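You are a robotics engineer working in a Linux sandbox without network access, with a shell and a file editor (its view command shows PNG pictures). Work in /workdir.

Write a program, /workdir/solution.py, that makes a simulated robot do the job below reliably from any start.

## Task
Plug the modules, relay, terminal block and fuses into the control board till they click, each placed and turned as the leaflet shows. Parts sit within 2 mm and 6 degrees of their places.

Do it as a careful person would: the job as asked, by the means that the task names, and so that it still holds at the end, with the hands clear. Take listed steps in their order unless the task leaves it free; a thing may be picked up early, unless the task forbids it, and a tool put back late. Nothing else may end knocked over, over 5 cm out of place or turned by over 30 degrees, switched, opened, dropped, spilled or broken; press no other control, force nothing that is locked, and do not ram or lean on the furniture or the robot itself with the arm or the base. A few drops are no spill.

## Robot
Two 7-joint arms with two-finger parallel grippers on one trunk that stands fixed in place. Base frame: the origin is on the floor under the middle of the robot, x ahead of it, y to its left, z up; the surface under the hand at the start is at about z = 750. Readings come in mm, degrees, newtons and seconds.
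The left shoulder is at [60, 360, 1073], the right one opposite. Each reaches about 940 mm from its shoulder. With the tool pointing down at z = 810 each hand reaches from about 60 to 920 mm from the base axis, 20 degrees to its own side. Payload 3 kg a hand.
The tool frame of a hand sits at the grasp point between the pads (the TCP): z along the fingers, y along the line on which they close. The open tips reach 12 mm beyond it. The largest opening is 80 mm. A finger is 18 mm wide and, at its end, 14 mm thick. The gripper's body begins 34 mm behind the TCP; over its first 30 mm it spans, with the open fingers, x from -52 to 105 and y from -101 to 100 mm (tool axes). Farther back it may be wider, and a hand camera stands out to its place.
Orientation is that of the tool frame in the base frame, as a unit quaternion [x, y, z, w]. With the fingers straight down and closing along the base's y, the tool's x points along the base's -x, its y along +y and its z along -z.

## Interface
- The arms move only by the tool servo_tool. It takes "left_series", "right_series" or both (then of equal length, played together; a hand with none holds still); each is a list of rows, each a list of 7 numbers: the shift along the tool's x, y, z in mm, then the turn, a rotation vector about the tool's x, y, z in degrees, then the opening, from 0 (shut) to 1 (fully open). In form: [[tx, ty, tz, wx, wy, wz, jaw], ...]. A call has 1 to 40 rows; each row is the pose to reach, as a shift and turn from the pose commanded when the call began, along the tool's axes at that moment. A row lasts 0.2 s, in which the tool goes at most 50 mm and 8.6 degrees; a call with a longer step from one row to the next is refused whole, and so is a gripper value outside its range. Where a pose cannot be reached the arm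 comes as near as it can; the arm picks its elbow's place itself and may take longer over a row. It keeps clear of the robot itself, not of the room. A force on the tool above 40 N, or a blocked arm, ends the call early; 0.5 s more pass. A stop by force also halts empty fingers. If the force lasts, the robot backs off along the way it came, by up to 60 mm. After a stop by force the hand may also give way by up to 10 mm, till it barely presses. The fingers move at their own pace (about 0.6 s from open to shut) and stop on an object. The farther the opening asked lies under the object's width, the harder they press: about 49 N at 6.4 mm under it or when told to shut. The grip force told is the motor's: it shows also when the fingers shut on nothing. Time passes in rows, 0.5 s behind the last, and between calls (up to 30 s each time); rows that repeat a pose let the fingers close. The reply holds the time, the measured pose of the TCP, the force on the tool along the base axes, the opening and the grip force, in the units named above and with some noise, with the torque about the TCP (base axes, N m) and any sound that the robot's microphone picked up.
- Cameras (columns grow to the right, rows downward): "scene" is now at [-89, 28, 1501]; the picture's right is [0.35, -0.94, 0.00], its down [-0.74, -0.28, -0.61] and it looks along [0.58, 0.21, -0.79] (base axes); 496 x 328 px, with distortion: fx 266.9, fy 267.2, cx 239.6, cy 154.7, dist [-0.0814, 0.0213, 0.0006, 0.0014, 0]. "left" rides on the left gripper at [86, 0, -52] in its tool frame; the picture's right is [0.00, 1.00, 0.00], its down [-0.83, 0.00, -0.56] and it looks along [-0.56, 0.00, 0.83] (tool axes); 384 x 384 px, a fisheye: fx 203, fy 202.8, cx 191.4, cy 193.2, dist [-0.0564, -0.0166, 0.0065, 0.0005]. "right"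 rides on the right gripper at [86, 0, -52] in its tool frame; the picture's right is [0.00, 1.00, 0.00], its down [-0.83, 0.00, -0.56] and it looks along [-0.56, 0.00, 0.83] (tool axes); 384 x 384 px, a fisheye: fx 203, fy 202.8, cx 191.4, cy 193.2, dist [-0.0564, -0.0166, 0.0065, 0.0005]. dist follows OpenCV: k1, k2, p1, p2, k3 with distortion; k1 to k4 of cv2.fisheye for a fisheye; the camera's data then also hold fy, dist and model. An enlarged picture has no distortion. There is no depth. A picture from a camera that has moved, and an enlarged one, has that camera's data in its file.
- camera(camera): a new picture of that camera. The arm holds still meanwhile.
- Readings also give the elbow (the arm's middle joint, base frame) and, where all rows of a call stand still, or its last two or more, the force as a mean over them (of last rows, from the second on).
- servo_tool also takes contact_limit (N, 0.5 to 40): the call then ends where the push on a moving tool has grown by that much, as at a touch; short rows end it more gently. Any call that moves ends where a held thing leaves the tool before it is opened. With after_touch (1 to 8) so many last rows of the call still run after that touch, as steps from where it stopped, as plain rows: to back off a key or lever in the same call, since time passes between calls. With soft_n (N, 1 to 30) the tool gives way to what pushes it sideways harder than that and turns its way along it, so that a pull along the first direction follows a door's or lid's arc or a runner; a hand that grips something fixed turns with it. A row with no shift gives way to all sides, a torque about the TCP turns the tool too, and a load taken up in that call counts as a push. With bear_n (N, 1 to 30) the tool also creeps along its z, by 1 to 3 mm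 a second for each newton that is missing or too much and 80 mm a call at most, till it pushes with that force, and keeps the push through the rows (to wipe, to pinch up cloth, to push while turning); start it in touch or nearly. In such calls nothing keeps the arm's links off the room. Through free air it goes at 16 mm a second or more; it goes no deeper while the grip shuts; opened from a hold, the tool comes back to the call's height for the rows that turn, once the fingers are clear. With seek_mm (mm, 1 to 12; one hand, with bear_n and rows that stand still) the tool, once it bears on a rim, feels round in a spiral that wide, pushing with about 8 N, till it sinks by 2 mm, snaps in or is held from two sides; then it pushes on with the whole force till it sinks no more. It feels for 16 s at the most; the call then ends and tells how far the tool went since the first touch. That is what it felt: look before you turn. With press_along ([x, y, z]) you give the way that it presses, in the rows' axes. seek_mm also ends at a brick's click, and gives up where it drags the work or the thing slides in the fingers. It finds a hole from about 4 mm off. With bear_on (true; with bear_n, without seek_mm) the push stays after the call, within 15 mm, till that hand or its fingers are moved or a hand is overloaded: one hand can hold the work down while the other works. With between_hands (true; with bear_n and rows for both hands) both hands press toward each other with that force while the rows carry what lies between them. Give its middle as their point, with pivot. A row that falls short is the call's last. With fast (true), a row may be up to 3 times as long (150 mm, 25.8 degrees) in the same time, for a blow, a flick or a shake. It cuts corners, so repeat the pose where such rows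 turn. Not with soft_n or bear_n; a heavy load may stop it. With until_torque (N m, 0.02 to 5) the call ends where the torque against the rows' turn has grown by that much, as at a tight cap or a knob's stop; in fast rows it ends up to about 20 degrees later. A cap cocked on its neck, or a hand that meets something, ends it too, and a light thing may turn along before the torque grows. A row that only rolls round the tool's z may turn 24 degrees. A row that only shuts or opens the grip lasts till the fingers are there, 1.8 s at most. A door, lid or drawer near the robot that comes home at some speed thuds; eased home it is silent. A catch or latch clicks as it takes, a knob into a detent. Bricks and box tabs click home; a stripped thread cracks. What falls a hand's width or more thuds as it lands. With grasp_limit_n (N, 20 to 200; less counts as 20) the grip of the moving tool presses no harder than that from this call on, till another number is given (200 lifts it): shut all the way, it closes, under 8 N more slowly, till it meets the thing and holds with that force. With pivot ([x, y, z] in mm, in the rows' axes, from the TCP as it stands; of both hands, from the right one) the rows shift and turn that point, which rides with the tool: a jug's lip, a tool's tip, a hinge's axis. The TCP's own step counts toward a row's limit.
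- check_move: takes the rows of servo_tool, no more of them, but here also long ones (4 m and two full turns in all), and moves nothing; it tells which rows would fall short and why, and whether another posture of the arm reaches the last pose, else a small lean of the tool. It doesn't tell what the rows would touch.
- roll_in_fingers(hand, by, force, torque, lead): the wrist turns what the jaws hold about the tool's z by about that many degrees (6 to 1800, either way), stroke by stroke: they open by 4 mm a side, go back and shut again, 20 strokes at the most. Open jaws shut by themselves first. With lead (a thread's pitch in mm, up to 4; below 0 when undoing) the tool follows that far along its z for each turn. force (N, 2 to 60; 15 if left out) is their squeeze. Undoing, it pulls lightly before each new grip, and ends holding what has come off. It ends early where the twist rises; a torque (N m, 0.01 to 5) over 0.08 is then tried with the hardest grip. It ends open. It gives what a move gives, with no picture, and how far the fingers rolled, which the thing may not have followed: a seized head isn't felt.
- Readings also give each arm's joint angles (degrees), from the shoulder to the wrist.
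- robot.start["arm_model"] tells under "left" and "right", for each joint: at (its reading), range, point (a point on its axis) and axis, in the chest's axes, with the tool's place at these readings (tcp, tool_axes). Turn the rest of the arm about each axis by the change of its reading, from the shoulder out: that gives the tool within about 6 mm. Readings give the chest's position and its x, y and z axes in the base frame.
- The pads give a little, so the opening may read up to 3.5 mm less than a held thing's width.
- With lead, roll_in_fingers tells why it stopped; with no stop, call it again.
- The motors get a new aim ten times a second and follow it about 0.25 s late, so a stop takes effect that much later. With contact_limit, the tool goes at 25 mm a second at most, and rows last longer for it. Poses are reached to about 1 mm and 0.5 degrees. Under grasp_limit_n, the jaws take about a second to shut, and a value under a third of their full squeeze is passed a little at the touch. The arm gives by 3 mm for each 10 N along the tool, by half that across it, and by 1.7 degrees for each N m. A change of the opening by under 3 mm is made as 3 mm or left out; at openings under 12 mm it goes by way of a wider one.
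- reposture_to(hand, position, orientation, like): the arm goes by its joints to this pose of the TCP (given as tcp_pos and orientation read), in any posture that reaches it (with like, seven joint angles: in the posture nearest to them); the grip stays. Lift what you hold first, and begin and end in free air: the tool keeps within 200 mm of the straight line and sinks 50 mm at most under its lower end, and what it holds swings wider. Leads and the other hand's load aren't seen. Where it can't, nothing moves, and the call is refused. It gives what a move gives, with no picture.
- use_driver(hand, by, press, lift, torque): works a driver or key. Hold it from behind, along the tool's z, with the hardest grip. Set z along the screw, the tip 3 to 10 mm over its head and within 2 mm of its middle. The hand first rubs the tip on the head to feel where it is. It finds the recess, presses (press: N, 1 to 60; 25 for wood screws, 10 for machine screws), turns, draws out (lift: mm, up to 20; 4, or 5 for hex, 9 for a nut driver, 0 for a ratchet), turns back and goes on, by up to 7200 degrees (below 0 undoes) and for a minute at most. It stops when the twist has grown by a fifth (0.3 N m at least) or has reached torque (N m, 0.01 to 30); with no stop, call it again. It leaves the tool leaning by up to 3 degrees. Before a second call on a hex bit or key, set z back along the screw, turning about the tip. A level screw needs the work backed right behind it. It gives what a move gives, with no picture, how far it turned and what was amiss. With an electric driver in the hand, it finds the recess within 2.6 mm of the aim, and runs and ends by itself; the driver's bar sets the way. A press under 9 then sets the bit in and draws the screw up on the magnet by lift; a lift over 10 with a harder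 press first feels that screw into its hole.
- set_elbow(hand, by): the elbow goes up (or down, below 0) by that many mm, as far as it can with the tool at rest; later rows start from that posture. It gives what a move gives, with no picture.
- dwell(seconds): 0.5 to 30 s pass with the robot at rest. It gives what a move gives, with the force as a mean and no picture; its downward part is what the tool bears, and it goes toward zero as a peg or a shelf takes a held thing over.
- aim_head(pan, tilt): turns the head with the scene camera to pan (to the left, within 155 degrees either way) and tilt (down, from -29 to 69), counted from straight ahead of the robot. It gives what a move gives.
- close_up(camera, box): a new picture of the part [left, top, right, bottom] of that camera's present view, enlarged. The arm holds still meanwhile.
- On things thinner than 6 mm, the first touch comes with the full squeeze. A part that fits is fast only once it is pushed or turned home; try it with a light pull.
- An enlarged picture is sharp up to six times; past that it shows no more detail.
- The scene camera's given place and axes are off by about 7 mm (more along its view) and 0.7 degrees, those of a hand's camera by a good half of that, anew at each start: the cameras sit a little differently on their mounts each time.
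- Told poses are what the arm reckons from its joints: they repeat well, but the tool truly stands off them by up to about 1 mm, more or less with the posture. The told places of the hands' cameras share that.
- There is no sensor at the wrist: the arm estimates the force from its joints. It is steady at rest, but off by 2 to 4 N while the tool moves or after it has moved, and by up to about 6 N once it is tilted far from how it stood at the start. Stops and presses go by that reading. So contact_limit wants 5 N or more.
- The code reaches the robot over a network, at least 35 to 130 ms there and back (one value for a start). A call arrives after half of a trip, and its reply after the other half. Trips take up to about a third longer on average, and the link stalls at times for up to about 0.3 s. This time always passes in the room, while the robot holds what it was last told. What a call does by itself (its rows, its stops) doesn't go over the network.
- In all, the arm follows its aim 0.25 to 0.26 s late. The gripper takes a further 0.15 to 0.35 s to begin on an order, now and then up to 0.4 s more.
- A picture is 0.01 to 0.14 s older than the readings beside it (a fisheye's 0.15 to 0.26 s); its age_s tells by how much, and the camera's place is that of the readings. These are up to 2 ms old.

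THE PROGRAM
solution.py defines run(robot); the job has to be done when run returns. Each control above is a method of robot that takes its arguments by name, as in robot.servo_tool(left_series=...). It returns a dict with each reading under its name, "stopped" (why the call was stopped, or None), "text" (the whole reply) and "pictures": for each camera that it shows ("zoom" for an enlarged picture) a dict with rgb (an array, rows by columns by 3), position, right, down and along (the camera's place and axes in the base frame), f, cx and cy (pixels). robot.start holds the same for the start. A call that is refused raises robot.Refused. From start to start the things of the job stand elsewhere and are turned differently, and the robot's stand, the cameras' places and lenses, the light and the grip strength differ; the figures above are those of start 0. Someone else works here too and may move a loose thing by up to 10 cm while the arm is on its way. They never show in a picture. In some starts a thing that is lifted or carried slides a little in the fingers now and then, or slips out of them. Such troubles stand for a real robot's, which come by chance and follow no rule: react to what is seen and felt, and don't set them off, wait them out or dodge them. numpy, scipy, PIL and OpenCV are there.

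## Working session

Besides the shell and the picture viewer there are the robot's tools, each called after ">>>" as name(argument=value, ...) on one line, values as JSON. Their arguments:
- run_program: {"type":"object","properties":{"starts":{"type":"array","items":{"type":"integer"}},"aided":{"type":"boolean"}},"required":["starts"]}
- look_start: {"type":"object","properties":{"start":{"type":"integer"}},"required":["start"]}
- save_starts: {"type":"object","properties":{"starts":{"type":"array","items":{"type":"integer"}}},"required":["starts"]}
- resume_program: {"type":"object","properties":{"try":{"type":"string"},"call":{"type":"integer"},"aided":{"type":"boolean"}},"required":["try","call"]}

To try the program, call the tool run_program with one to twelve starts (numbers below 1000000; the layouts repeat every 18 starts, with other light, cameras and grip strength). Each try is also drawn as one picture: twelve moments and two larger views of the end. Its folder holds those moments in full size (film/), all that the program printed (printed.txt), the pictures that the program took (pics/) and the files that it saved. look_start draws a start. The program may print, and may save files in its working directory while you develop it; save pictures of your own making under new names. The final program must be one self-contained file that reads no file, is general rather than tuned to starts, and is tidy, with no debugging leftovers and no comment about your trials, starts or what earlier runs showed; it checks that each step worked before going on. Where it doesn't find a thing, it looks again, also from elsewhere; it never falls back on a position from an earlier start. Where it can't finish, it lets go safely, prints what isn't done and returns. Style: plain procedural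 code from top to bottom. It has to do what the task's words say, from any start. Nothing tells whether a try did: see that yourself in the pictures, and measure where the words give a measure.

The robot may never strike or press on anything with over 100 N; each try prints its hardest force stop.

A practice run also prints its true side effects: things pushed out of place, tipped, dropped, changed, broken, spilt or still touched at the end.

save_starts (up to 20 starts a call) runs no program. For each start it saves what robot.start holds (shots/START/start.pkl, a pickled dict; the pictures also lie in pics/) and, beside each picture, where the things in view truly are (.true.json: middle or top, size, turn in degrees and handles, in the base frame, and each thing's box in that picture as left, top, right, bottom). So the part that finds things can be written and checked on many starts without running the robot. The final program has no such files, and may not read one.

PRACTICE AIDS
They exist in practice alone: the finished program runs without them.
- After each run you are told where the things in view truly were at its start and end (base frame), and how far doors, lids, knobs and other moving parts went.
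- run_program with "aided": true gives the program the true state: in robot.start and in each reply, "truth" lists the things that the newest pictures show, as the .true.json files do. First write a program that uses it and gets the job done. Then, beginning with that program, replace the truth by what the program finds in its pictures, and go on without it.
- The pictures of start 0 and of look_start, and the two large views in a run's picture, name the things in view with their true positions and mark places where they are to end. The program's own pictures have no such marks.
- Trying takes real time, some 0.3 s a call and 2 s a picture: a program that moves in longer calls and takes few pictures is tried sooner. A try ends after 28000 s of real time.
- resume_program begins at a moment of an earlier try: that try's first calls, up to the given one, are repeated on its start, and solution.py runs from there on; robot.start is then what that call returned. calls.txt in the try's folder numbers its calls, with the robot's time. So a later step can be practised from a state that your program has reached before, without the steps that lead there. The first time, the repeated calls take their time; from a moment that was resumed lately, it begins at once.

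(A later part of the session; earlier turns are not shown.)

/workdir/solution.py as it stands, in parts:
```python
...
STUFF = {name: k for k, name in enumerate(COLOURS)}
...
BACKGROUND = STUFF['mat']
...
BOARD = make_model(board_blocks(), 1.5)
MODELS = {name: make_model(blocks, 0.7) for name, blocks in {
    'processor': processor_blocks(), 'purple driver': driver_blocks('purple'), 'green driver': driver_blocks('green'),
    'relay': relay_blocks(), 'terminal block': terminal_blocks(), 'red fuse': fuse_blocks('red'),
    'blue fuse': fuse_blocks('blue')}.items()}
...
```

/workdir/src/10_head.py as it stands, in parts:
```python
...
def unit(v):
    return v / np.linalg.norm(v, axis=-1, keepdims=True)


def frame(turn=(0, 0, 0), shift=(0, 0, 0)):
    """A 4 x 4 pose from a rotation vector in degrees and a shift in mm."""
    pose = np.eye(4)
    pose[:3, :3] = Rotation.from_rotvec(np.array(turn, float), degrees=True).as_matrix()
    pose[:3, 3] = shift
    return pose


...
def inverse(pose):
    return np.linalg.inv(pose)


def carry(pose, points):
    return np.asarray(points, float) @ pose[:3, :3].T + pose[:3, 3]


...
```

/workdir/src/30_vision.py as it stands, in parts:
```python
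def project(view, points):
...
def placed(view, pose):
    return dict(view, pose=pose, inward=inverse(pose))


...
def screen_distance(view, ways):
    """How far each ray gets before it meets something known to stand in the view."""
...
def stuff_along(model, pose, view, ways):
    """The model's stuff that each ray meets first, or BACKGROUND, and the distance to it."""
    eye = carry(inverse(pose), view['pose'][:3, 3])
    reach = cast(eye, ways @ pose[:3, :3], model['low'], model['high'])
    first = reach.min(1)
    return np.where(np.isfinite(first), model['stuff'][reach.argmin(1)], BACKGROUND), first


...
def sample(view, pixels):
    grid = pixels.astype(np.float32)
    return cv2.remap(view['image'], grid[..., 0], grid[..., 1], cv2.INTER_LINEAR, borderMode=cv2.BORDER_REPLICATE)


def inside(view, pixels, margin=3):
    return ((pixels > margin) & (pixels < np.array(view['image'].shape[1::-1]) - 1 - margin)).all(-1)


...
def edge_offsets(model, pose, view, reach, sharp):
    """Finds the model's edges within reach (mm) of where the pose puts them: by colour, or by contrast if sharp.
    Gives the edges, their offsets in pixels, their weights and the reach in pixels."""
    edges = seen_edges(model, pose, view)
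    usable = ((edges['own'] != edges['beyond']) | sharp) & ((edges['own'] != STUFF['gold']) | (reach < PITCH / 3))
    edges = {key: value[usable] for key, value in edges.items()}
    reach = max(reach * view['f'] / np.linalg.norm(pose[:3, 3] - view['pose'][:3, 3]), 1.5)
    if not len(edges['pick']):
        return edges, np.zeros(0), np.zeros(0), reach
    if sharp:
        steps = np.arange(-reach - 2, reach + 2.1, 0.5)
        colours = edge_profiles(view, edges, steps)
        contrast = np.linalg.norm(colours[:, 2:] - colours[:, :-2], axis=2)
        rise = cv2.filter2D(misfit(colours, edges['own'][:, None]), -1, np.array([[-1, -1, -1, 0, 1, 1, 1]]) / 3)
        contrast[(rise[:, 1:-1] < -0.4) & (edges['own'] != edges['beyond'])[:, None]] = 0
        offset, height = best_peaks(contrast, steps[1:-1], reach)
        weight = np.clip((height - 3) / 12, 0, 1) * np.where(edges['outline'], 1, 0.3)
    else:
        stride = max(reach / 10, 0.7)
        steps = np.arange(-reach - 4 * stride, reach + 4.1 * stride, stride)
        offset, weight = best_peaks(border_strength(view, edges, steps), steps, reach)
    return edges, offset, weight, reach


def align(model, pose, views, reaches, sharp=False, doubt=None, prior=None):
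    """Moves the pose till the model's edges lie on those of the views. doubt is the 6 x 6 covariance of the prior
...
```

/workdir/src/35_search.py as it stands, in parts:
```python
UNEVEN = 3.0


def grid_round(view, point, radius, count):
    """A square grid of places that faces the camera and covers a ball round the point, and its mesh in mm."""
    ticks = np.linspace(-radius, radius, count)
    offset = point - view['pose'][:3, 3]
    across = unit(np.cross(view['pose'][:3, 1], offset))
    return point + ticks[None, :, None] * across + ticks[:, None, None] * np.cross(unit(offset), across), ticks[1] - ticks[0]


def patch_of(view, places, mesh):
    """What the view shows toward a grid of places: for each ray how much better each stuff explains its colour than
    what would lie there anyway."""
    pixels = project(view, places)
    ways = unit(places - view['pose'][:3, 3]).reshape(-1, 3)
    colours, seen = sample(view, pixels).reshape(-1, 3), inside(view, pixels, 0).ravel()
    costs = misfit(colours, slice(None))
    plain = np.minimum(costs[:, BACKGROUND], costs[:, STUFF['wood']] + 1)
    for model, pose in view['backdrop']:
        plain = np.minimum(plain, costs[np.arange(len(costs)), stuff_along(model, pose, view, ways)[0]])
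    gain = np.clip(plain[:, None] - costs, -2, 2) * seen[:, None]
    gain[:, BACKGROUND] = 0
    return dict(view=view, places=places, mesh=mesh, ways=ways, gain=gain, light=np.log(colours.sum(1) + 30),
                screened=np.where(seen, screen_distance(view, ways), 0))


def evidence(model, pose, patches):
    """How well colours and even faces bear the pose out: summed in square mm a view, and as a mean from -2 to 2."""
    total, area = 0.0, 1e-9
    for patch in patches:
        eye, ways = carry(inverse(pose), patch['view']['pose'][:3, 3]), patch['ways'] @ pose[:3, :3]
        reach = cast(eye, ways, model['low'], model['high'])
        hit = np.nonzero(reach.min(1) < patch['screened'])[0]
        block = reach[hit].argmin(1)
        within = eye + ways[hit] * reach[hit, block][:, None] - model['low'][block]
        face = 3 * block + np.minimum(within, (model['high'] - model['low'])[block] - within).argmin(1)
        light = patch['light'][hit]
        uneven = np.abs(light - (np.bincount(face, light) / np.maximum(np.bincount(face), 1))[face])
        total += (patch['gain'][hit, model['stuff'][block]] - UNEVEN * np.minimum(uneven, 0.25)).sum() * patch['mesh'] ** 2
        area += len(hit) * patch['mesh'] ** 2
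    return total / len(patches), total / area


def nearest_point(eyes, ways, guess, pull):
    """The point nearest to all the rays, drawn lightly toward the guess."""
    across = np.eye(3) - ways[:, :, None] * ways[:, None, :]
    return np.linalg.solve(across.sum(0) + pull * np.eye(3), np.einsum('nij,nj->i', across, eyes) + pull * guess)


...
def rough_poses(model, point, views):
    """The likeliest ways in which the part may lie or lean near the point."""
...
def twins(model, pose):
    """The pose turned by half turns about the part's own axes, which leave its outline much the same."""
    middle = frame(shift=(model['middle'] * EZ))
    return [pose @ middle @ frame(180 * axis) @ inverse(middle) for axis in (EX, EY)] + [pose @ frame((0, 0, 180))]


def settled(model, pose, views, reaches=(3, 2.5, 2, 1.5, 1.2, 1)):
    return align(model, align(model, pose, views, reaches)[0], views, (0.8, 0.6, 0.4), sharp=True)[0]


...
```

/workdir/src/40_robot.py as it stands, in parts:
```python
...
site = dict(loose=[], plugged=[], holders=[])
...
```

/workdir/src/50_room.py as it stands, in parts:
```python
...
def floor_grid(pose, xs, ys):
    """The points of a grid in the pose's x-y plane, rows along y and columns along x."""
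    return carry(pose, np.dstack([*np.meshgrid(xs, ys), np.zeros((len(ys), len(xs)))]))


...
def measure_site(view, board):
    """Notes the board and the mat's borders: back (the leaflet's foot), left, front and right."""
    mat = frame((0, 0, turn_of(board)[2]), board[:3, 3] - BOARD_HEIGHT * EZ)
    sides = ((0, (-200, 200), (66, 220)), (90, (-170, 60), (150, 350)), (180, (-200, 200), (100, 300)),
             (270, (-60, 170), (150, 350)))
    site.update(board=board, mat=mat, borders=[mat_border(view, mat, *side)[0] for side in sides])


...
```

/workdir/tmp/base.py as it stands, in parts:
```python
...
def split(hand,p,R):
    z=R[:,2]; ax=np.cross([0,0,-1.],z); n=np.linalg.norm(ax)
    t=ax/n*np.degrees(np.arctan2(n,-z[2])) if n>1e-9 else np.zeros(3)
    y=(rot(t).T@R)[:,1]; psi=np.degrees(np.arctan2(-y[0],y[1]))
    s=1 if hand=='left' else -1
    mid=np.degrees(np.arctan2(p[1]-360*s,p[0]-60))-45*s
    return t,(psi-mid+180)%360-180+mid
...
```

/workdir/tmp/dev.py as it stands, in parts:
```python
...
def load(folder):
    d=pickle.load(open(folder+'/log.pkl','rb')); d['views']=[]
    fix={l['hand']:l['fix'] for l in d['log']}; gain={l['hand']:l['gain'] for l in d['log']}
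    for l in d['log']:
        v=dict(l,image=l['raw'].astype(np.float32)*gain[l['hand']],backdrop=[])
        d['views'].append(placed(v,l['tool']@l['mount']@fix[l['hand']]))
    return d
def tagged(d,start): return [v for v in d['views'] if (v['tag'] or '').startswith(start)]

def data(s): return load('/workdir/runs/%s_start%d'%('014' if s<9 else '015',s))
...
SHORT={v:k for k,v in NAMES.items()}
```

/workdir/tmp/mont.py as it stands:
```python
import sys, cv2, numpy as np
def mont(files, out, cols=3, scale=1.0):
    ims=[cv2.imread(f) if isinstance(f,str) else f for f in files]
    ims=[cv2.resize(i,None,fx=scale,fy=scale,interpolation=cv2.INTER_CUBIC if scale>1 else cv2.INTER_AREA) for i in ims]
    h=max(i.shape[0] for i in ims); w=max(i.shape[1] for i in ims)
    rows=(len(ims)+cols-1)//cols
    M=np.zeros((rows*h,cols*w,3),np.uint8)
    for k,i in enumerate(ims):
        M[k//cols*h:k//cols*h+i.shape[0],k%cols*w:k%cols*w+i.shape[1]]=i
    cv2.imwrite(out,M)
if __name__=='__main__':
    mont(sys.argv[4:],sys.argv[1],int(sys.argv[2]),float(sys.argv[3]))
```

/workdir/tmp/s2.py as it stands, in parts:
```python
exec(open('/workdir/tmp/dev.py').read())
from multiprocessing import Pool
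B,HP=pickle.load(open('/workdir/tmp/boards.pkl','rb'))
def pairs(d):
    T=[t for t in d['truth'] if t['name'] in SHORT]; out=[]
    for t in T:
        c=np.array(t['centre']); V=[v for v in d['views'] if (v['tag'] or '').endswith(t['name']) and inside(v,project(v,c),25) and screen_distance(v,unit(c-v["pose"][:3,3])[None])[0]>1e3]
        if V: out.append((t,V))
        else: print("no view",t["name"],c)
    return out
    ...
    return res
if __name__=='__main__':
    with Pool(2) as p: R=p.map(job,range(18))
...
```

View /workdir/tmp/a.png

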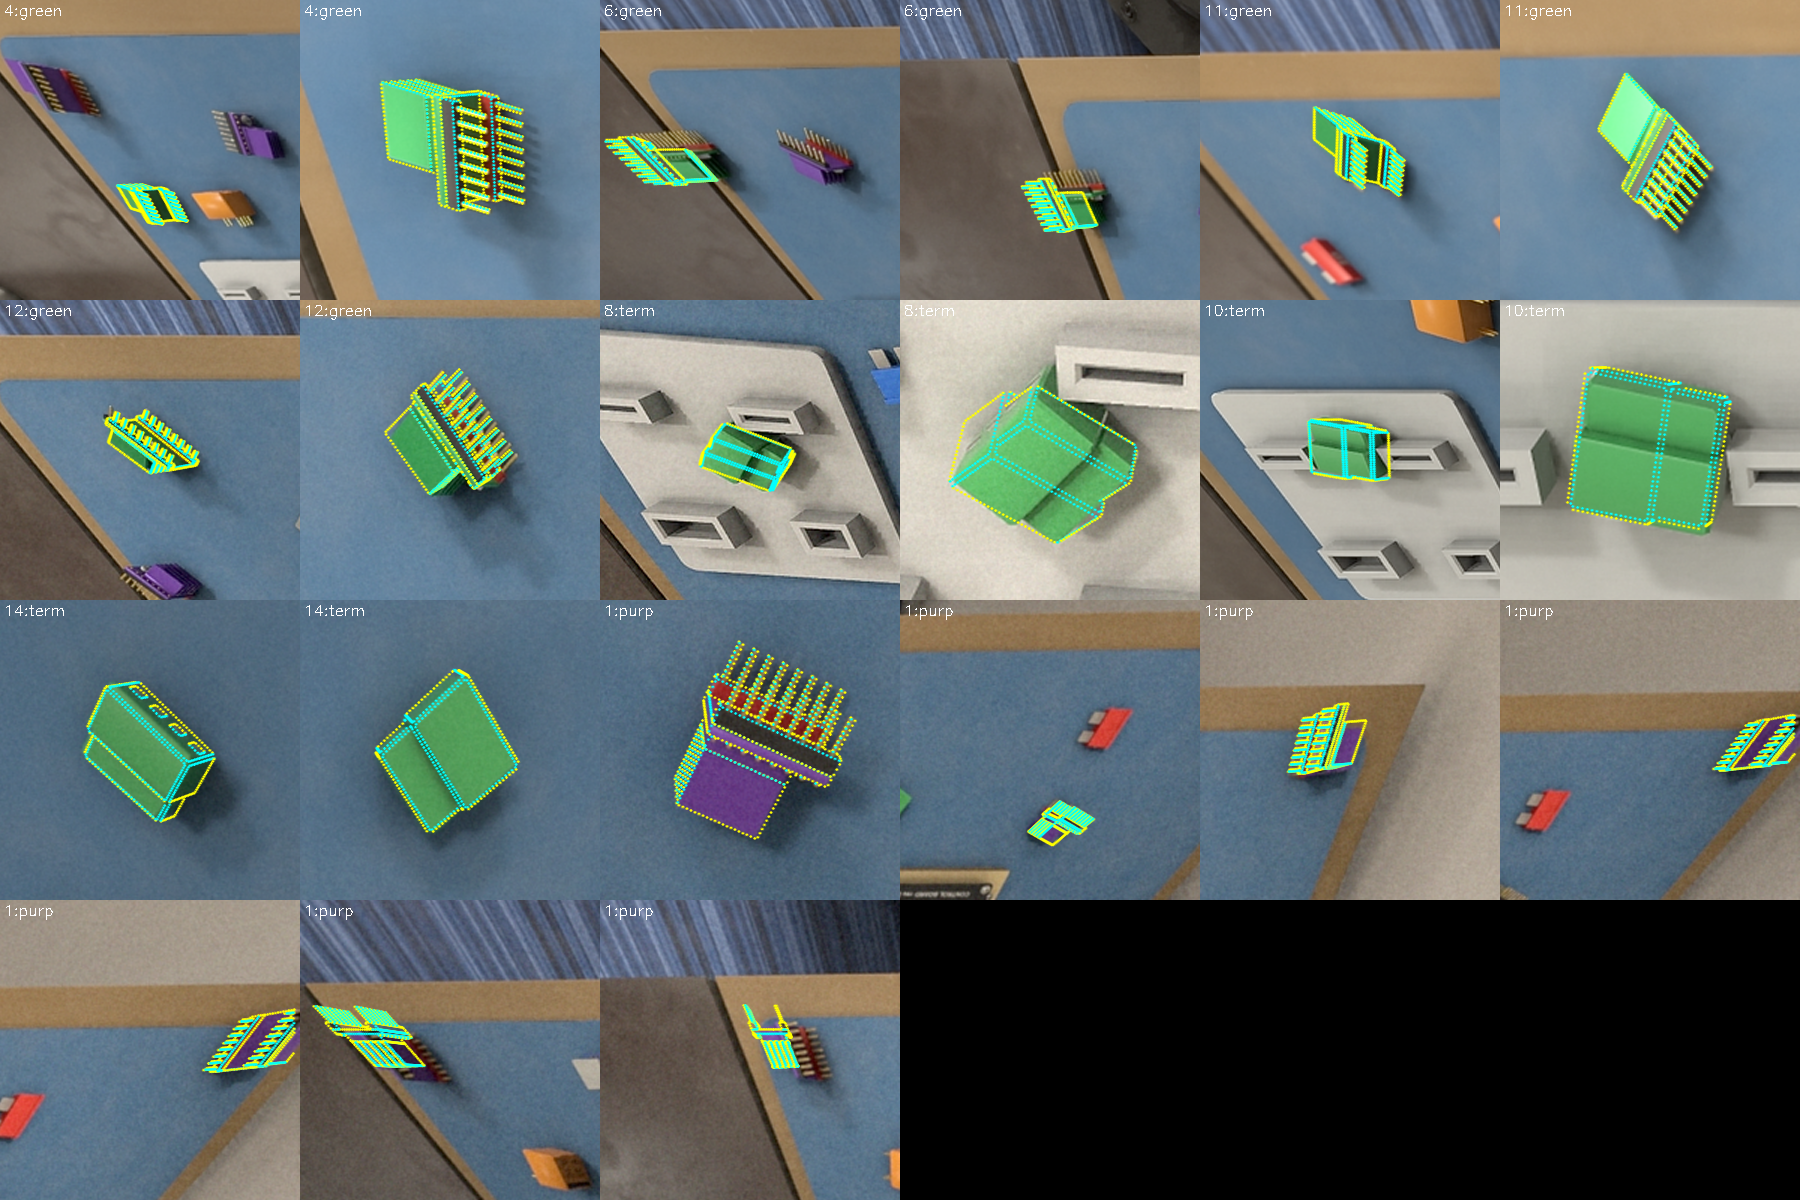

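```bash
cd /workdir && cat > tmp/s5.py <<'E'
exec(open('/workdir/tmp/s2.py').read().split("if __name__")[0])
R=pickle.load(open('/workdir/tmp/parts.pkl','rb'))
W=np.array([.345,.336,.319])
for nm,st in(('green driver','green'),('terminal block','green'),('purple driver','purple'),('purple driver','red'),('red fuse','red'),('processor','navy')):
  out=[]
  for s in range(0,18):
    d=data(s)
    for t,V in pairs(d):
        if SHORT[t['name']]!=nm: continue
        pose=[r for r in R[s] if r[0]['centre']==t['centre']][0][1]; M=MODELS[nm]
        for v in V:
            p,ag,_=align(M,pose,[v],(1.5,1,.8,.6),True)
            if ag<.6: continue
            pl,_=grid_round(v,carry(p,M['middle']),M['radius'],120); w=unit(pl-v['pose'][:3,3]).reshape(-1,3)
            k=stuff_along(M,p,v,w)[0].reshape(120,120); c=sample(v,project(v,pl))[cv2.erode((k==STUFF[st]).astype(np.uint8),np.ones((3,3)))>0]
            if len(c)>30: out.append(c[np.random.choice(len(c),200)])
  c=np.concatenate(out); t=c.sum(1)+3; ok=t>90; ch=((c+1)/t[:,None]-W)[ok]; m=np.median(ch,0); dd=unit(m); al=ch@dd; ac=ch@unit(np.cross(dd,[1,1,1]))
  print(nm,st,np.median(c,0).round(),'sat',np.percentile(al,[3,16,50,84,97]).round(3).tolist(),'across',np.percentile(ac,[3,16,84,97]).round(3).tolist(),np.percentile(t,[3,16,50,84,97]).round())
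E
python3 tmp/s5.py
```

```text
green driver green [ 43. 119.  58.] sat [0.131, 0.21, 0.262, 0.286, 0.316] across [-0.052, -0.011, 0.011, 0.068] [ 68. 128. 222. 307. 408.]
terminal block green [ 65. 140.  71.] sat [0.125, 0.18, 0.213, 0.226, 0.259] across [-0.071, -0.026, 0.008, 0.023] [111. 172. 279. 330. 382.]
purple driver purple [ 80.  45. 108.] sat [0.122, 0.179, 0.209, 0.224, 0.277] across [-0.046, -0.009, 0.015, 0.045] [ 70. 131. 237. 322. 400.]
purple driver red [99. 25. 24.] sat [0.111, 0.274, 0.391, 0.455, 0.494] across [-0.077, -0.027, 0.044, 0.097] [ 69. 106. 155. 202. 255.]
red fuse red [219.  53.  42.] sat [0.157, 0.317, 0.422, 0.449, 0.473] across [-0.006, -0.003, 0.011, 0.044] [115. 243. 318. 381. 447.]
processor navy [ 52.  78. 131.] sat [-0.011, 0.191, 0.234, 0.26, 0.275] across [-0.013, -0.006, 0.004, 0.009] [128. 207. 267. 305. 354.]
```

```bash
cd /workdir && python3 - <<'P'
s=open('src/35_search.py').read()
s=s.replace("""    plain = np.minimum(costs[:, BACKGROUND], costs[:, STUFF['wood']] + 1)
""","""    plain = np.minimum(costs[:, BACKGROUND], costs[:, COMMON].min(1) + 0.7)
""")
s=s.replace("UNEVEN = 3.0\n","UNEVEN = 2.0\nCOMMON = [STUFF[name] for name in ('black', 'steel', 'cream', 'wood')]\n")
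open('src/35_search.py','w').write(s)
P
cat > tmp/s6.py <<'E'
exec(open('/workdir/tmp/dev.py').read())
from multiprocessing import Pool
B,HP=pickle.load(open('/workdir/tmp/boards.pkl','rb'))
def registered(s):
    d=data(s); ref=frame((0,0,-90),np.r_[np.round((B[s][:2,3]-[497,330])/50)*50+[497,330],769])
    for n in '01':
        b=align(BOARD,B[s],tagged(d,'board'+n),(2,1.5,1,.7,.5),True)[0]; c=ref@inverse(b)
        for k,v in enumerate(d['views']):
            if (v['tag'] or ' ').split()[0][-1]==n:
                d['views'][k]=dict(placed(v,c@v['pose']),screens=[(c@p,a,b_) for p,a,b_ in v['screens']],backdrop=[(BOARD,ref)])
    d['board']=ref
    return d
def pairs(d):
    out=[]
    for t in d['truth']:
        if t['name'] not in SHORT or any(np.linalg.norm(np.array(t['centre'])-o['centre'])<5 for o,_ in out): continue
        c=np.array(t['centre']); V=[]
        for n in '01':
            W=[v for v in tagged(d,'part%s %s'%(n,t['name'])) if inside(v,project(v,c),25) and screen_distance(v,unit(c-v["pose"][:3,3])[None])[0]>1e3]
            if W: V.append(min(W,key=lambda v:np.linalg.norm(project(v,c)-192)))
        if V: out.append((t,V))
    return out
def wrong(t,pose):
    name=SHORT[t['name']]
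    e=np.linalg.norm(carry(pose,MODELS[name]['middle'])-t['centre']); tilt=np.degrees(np.arccos(pose[2,2])); yaw=(np.degrees(np.arctan2(pose[1,0],pose[0,0]))-t['yaw']+180)%360-180
    if 'fuse' in name: yaw=(yaw+90)%180-90
    if 'driver' in name and abs(yaw)<30: yaw=0
    return e,tilt-t['tilt'],yaw
def support(M,pose,views):
    w=[]
    for v in views:
        e,off,wt,r=edge_offsets(M,pose,v,.5,True); w.append(wt/np.where(e['outline'],1,.3))
    return np.concatenate(w).mean() if sum(map(len,w)) else 0
def job(s):
    global UNEVEN
    d=registered(s); res=[]
    for t,V in pairs(d):
        M=MODELS[SHORT[t['name']]]; point=np.array(t['centre'],float)+[2,-2,0]
        patches=[patch_of(v,*grid_round(v,point,M['radius']+10,120)) for v in V]
        P=[settled(M,p,V) for p in rough_poses(M,point,V)]; UNEVEN=2
        best=max(P,key=lambda p:evidence(M,p,patches)); P+=[settled(M,q,V) for q in twins(M,best)[:2]]
        P+=[twins(M,p)[2] for p in P]; C=[]
        for p in P:
            UNEVEN=0; a,m=evidence(M,p,patches); UNEVEN=1; b,_=evidence(M,p,patches)
            C.append((p,a,a-b,a/(m+1e-12),support(M,p,V)))
        res.append((t,C))
    return res
if __name__=='__main__':
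    with Pool(2) as p: R=p.map(job,range(18))
    pickle.dump(R,open('/workdir/tmp/cands.pkl','wb'))
E
time python3 tmp/s6.py; cat > tmp/s7.py <<'E'
exec(open('/workdir/tmp/s6.py').read().split("if __name__")[0])
R=pickle.load(open('/workdir/tmp/cands.pkl','rb'))
def bad(t,p): e,a,y=wrong(t,p); return e>4 or abs(a)>8 or abs(y)>8
print('no good candidate',[(s,SHORT[t['name']]) for s,res in enumerate(R) for t,C in res if all(bad(t,c[0]) for c in C)])
for u in(0,2,4):
  for k in(0,300,600,1200):
    L=[(s,SHORT[t['name']][:5],*np.round(wrong(t,max(C,key=lambda c:c[1]-u*c[2]+k*c[4])[0])).astype(int).tolist()) for s,res in enumerate(R) for t,C in res if bad(t,max(C,key=lambda c:c[1]-u*c[2]+k*c[4])[0])]
    print(u,k,len(L),' '.join('%d:%s/%d/%d/%d'%l for l in L))
E
python3 tmp/s7.py
```

```text
no good candidate [(1, 'blue fuse'), (5, 'relay'), (6, 'green driver')]
0 0 12 1:blue /5/-17/-21 5:relay/5/-1/1 6:green/2/-4/-55 8:termi/3/17/91 10:termi/2/12/-93 11:green/5/-2/0 13:termi/2/30/-88 14:purpl/3/-11/139 14:termi/1/8/-1 15:purpl/3/-9/69 15:purpl/2/-1/31 15:termi/2/45/-180
0 300 7 1:blue /5/-17/-21 5:relay/5/-1/1 6:green/2/-4/-55 11:green/5/-2/0 14:purpl/3/-11/139 15:purpl/3/-9/69 15:purpl/2/-1/31
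0 600 7 1:blue /5/-17/-21 5:relay/5/-1/1 6:green/2/-4/-55 11:green/5/-2/0 14:purpl/3/-11/139 15:purpl/3/-9/69 15:purpl/2/-1/31
0 1200 8 1:blue /4/87/-8 5:relay/5/-1/1 6:green/2/-4/-55 7:relay/2/3/180 11:green/5/-2/0 14:purpl/3/-11/139 15:purpl/3/-9/69 15:purpl/2/-1/31
2 0 9 1:blue /5/-17/-21 5:relay/5/-1/1 6:green/2/-4/-55 8:termi/3/17/91 11:green/5/-2/0 13:termi/2/30/-88 14:purpl/3/-11/139 15:purpl/3/-9/69 15:purpl/2/-1/31
2 300 7 1:blue /5/-17/-21 5:relay/5/-1/1 6:green/2/-4/-55 11:green/5/-2/0 14:purpl/3/-11/139 15:purpl/3/-9/69 15:purpl/2/-1/31
2 600 7 1:blue /5/-17/-21 5:relay/5/-1/1 6:green/2/-4/-55 11:green/5/-2/0 14:purpl/3/-11/139 15:purpl/3/-9/69 15:purpl/2/-1/31
2 1200 8 1:blue /4/87/-8 5:relay/5/-1/1 6:green/2/-4/-55 7:relay/2/3/180 11:green/5/-2/0 14:purpl/3/-11/139 15:purpl/3/-9/69 15:purpl/2/-1/31
4 0 8 1:blue /5/-17/-21 5:relay/5/-1/1 6:green/5/-7/-84 8:termi/3/17/91 11:green/5/-2/0 13:termi/2/30/-88 14:purpl/3/-11/139 15:purpl/11/-13/-172
4 300 6 1:blue /5/-17/-21 5:relay/5/-1/1 6:green/6/-4/-80 11:green/5/-2/0 14:purpl/3/-11/139 15:purpl/3/-9/69
4 600 6 1:blue /5/-17/-21 5:relay/5/-1/1 6:green/2/-4/-55 11:green/5/-2/0 14:purpl/3/-11/139 15:purpl/3/-9/69
4 1200 7 1:blue /4/87/-8 5:relay/5/-1/1 6:green/2/-4/-55 7:relay/2/3/180 11:green/5/-2/0 14:purpl/3/-11/139 15:purpl/3/-9/69
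real	2m37.956s
user	5m11.803s
sys	0m0.271s
```

```bash
cd /workdir && python3 - <<'P'
s=open('src/35_search.py').read()
s=s.replace("UNEVEN = 2.0\n","")
old=s[s.index('def evidence'):s.index('def nearest_point')]
s=s.replace(old,'''def evidence(model, pose, patches):
    """How well colours and edges bear the pose out: summed in square mm a view, and as a mean from -2 to 3."""
    total, area = 0.0, 1e-9
    for patch in patches:
        stuff, distance = stuff_along(model, pose, patch['view'], patch['ways'])
        hit = np.nonzero(distance < patch['screened'])[0]
        edges, _, weight, _ = edge_offsets(model, pose, patch['view'], 0.5, True)
        support = (weight / np.where(edges['outline'], 1, INNER_WEIGHT)).sum() / max(len(weight), 1)
        total += (patch['gain'][hit, stuff[hit]] + support).sum() * patch['mesh'] ** 2
        area += len(hit) * patch['mesh'] ** 2
    return total / len(patches), total / area


''')
s=s.replace(", light=np.log(colours.sum(1) + 30),\n",",\n")
open('src/35_search.py','w').write(s)
s=open('src/30_vision.py').read()
s="INNER_WEIGHT = 0.3\n\n\n"+s.replace("np.where(edges['outline'], 1, 0.3)","np.where(edges['outline'], 1, INNER_WEIGHT)")
open('src/30_vision.py','w').write(s)
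P
cat > src/55_survey.py <<'E'
def spots_in(view):
    """The places on the table where the view shows a part's colour, each with its strength and stuff."""
    places = floor_grid(site['mat'] @ frame(shift=(0, 0, 8)), np.arange(-280, 340, 2.0), np.arange(-220, 200, 2.0))
    patch = patch_of(view, places, 2.0)
    back, _, front, _ = (carry(inverse(border), places)[..., 1] for border in site['borders'])
    usable = (patch['screened'].reshape(back.shape) > 1000) & (back < -4) & (front < 16)
    spots = []
    for stuff in {model['stuff'][0] for model in MODELS.values()}:
        strength = cv2.GaussianBlur(np.maximum(patch['gain'][:, stuff].reshape(back.shape), 0) * usable, (0, 0), 2)
        peaks = (strength > 0.15) & (strength == cv2.dilate(strength, np.ones((11, 11))))
        spots += [(power, place, stuff) for power, place in zip(strength[peaks], places[peaks])]
    return sorted(spots, key=lambda spot: -spot[0])
E
cat > tmp/s8.py <<'E'
exec(open('/workdir/tmp/s6.py').read().split("if __name__")[0])
names=list(STUFF)
for s in range(18):
    d=registered(s); V=tagged(d,'whole'); measure_site(V[1],d['board'])
    b1=site['borders']; measure_site(V[0],d['board'])
    S=[spots_in(v) for v in V]; T=[t for t,_ in pairs(d)]; out=[]
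    for t in T:
        st=MODELS[SHORT[t['name']]]['stuff'][0]
        out.append(SHORT[t['name']][:2]+'%d/%d'%tuple(10*max([p for p,pl,k in sp if k==st and np.linalg.norm((pl-t['centre'])[:2])<18],default=0) for sp in S))
    F=[(round(p,2),names[k],carry(inverse(site['mat']),pl)[:2].round().tolist()) for sp in S for p,pl,k in sp if min(np.linalg.norm((pl-t['centre'])[:2])-max(t['size'])/2 for t in T)>10]
    print(s,*out,len(F),*['%.2f%s%d,%d'%(p,n,*xy) for p,n,xy in sorted(F,reverse=True)[:3]],'|',*['%.0f/%.0f'%(-(inverse(a)@site['mat'])[1,3],-(inverse(b)@site['mat'])[1,3]) for a,b in zip(site['borders'],b1)])
E
python3 tmp/s8.py
```

```text
0 pu15/15 pu17/19 pu18/17 gr16/14 pr15/13 re17/17 bl16/16 re15/16 te18/19 23 0.96red-2,-2 0.83red-62,28 0.73red-10,-2 | 141/141 237/233 183/185 263/265
1 pu17/17 pu15/0 pu2/15 gr18/18 pr13/15 re17/18 bl5/14 re18/18 te19/19 22 0.97red-2,-2 0.78red-6,-2 0.63red-18,34 | 153/153 237/231 183/185 261/267
2 pu17/16 pu15/18 pu17/18 gr14/16 pr7/15 re17/17 bl7/18 re18/19 te18/19 22 1.04red0,0 0.95red-10,-2 0.87red-60,30 | 157/157 237/233 183/185 261/265
3 pu15/18 pu17/17 pu16/18 gr13/12 pr13/13 re15/16 bl18/18 re18/18 te19/19 21 0.89red-10,-2 0.64red0,0 0.57red64,50 | 157/157 237/233 183/185 261/265
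4 pu18/17 pu18/19 pu1/15 gr10/14 pr14/14 re16/17 bl17/18 re17/17 te19/19 21 0.85red-2,0 0.79red-10,0 0.66red-62,34 | 145/145 237/233 183/185 261/265
5 pu17/13 pu12/16 pu18/16 gr15/13 pr5/14 re17/17 bl13/17 re19/19 te19/19 23 1.02red-12,-2 0.89red0,-2 0.79red-62,46 | 125/125 235/233 183/185 261/265
6 pu18/19 pu14/16 pu17/15 gr7/17 pr13/13 re17/18 bl18/18 re18/19 te17/19 21 0.90red-2,0 0.89red-10,-2 0.55green54,56 | 133/133 237/233 183/185 261/265
7 pu17/17 pu18/18 pu17/11 gr12/16 pr13/16 re17/18 bl11/17 re18/19 te19/19 23 1.01red-2,0 0.81red-62,36 0.65red-10,0 | 121/119 237/233 183/185 261/265
8 pu16/18 pu15/17 pu17/19 gr14/16 pr15/15 re7/17 bl18/18 re16/17 te18/19 23 0.94red-8,-2 0.74red0,0 0.54red-62,28 | 107/105 237/233 183/185 261/265
9 pu17/16 pu16/17 pu17/18 gr16/17 pr15/14 re17/17 bl17/17 re18/19 te18/19 19 0.73red-10,-2 0.68red-2,-2 0.67red-62,36 | 135/135 237/233 185/185 261/265
10 pu17/18 pu16/17 pu12/16 gr18/19 pr11/15 re18/17 bl3/18 re18/18 te19/19 19 0.63red-62,34 0.60red-2,-2 0.58red-10,0 | 151/151 237/233 185/185 261/265
11 pu17/14 pu16/16 pu17/19 gr11/9 pr14/14 re13/17 bl18/18 re17/18 te18/19 22 0.92red-2,0 0.79red-62,48 0.79red-62,34 | 113/113 237/233 183/185 261/265
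12 pu14/14 pu18/18 pu15/15 gr11/16 pr13/14 re18/17 bl18/18 re18/19 te19/19 24 0.68red-2,-2 0.66red-10,0 0.65red-62,34 | 131/131 237/233 185/183 261/265
13 pu17/17 pu17/14 pu15/12 gr16/16 pr16/15 re17/17 bl17/17 re16/16 te19/19 22 0.91red-10,-2 0.72red-2,-2 0.69red-62,38 | 125/123 237/233 183/183 261/265
14 pu19/18 pu17/17 pu18/19 gr17/18 pr17/16 re18/18 re18/19 te19/19 bl18/18 19 1.03red-10,-2 0.88red0,0 0.68red-62,28 | 131/131 235/233 183/185 261/265
15 pu16/17 pu18/17 pu18/18 gr15/18 pr13/15 re19/19 bl12/16 re16/18 te19/19 17 0.85red-2,-2 0.76red-10,-2 0.53green68,-34 | 111/111 237/235 185/185 261/265
16 pu18/17 pu16/18 pu18/17 gr15/16 pr14/16 re17/17 bl18/18 re17/17 te19/19 38 0.93red-10,-2 0.87red0,0 0.75red-62,26 | 155/155 237/231 183/183 261/265
17 pu17/17 pu18/18 pu14/16 gr16/18 pr11/14 re16/17 bl18/18 re17/17 te19/19 25 0.95red-2,-2 0.81red-10,0 0.58red64,50 | 141/141 237/231 185/183 261/267
```

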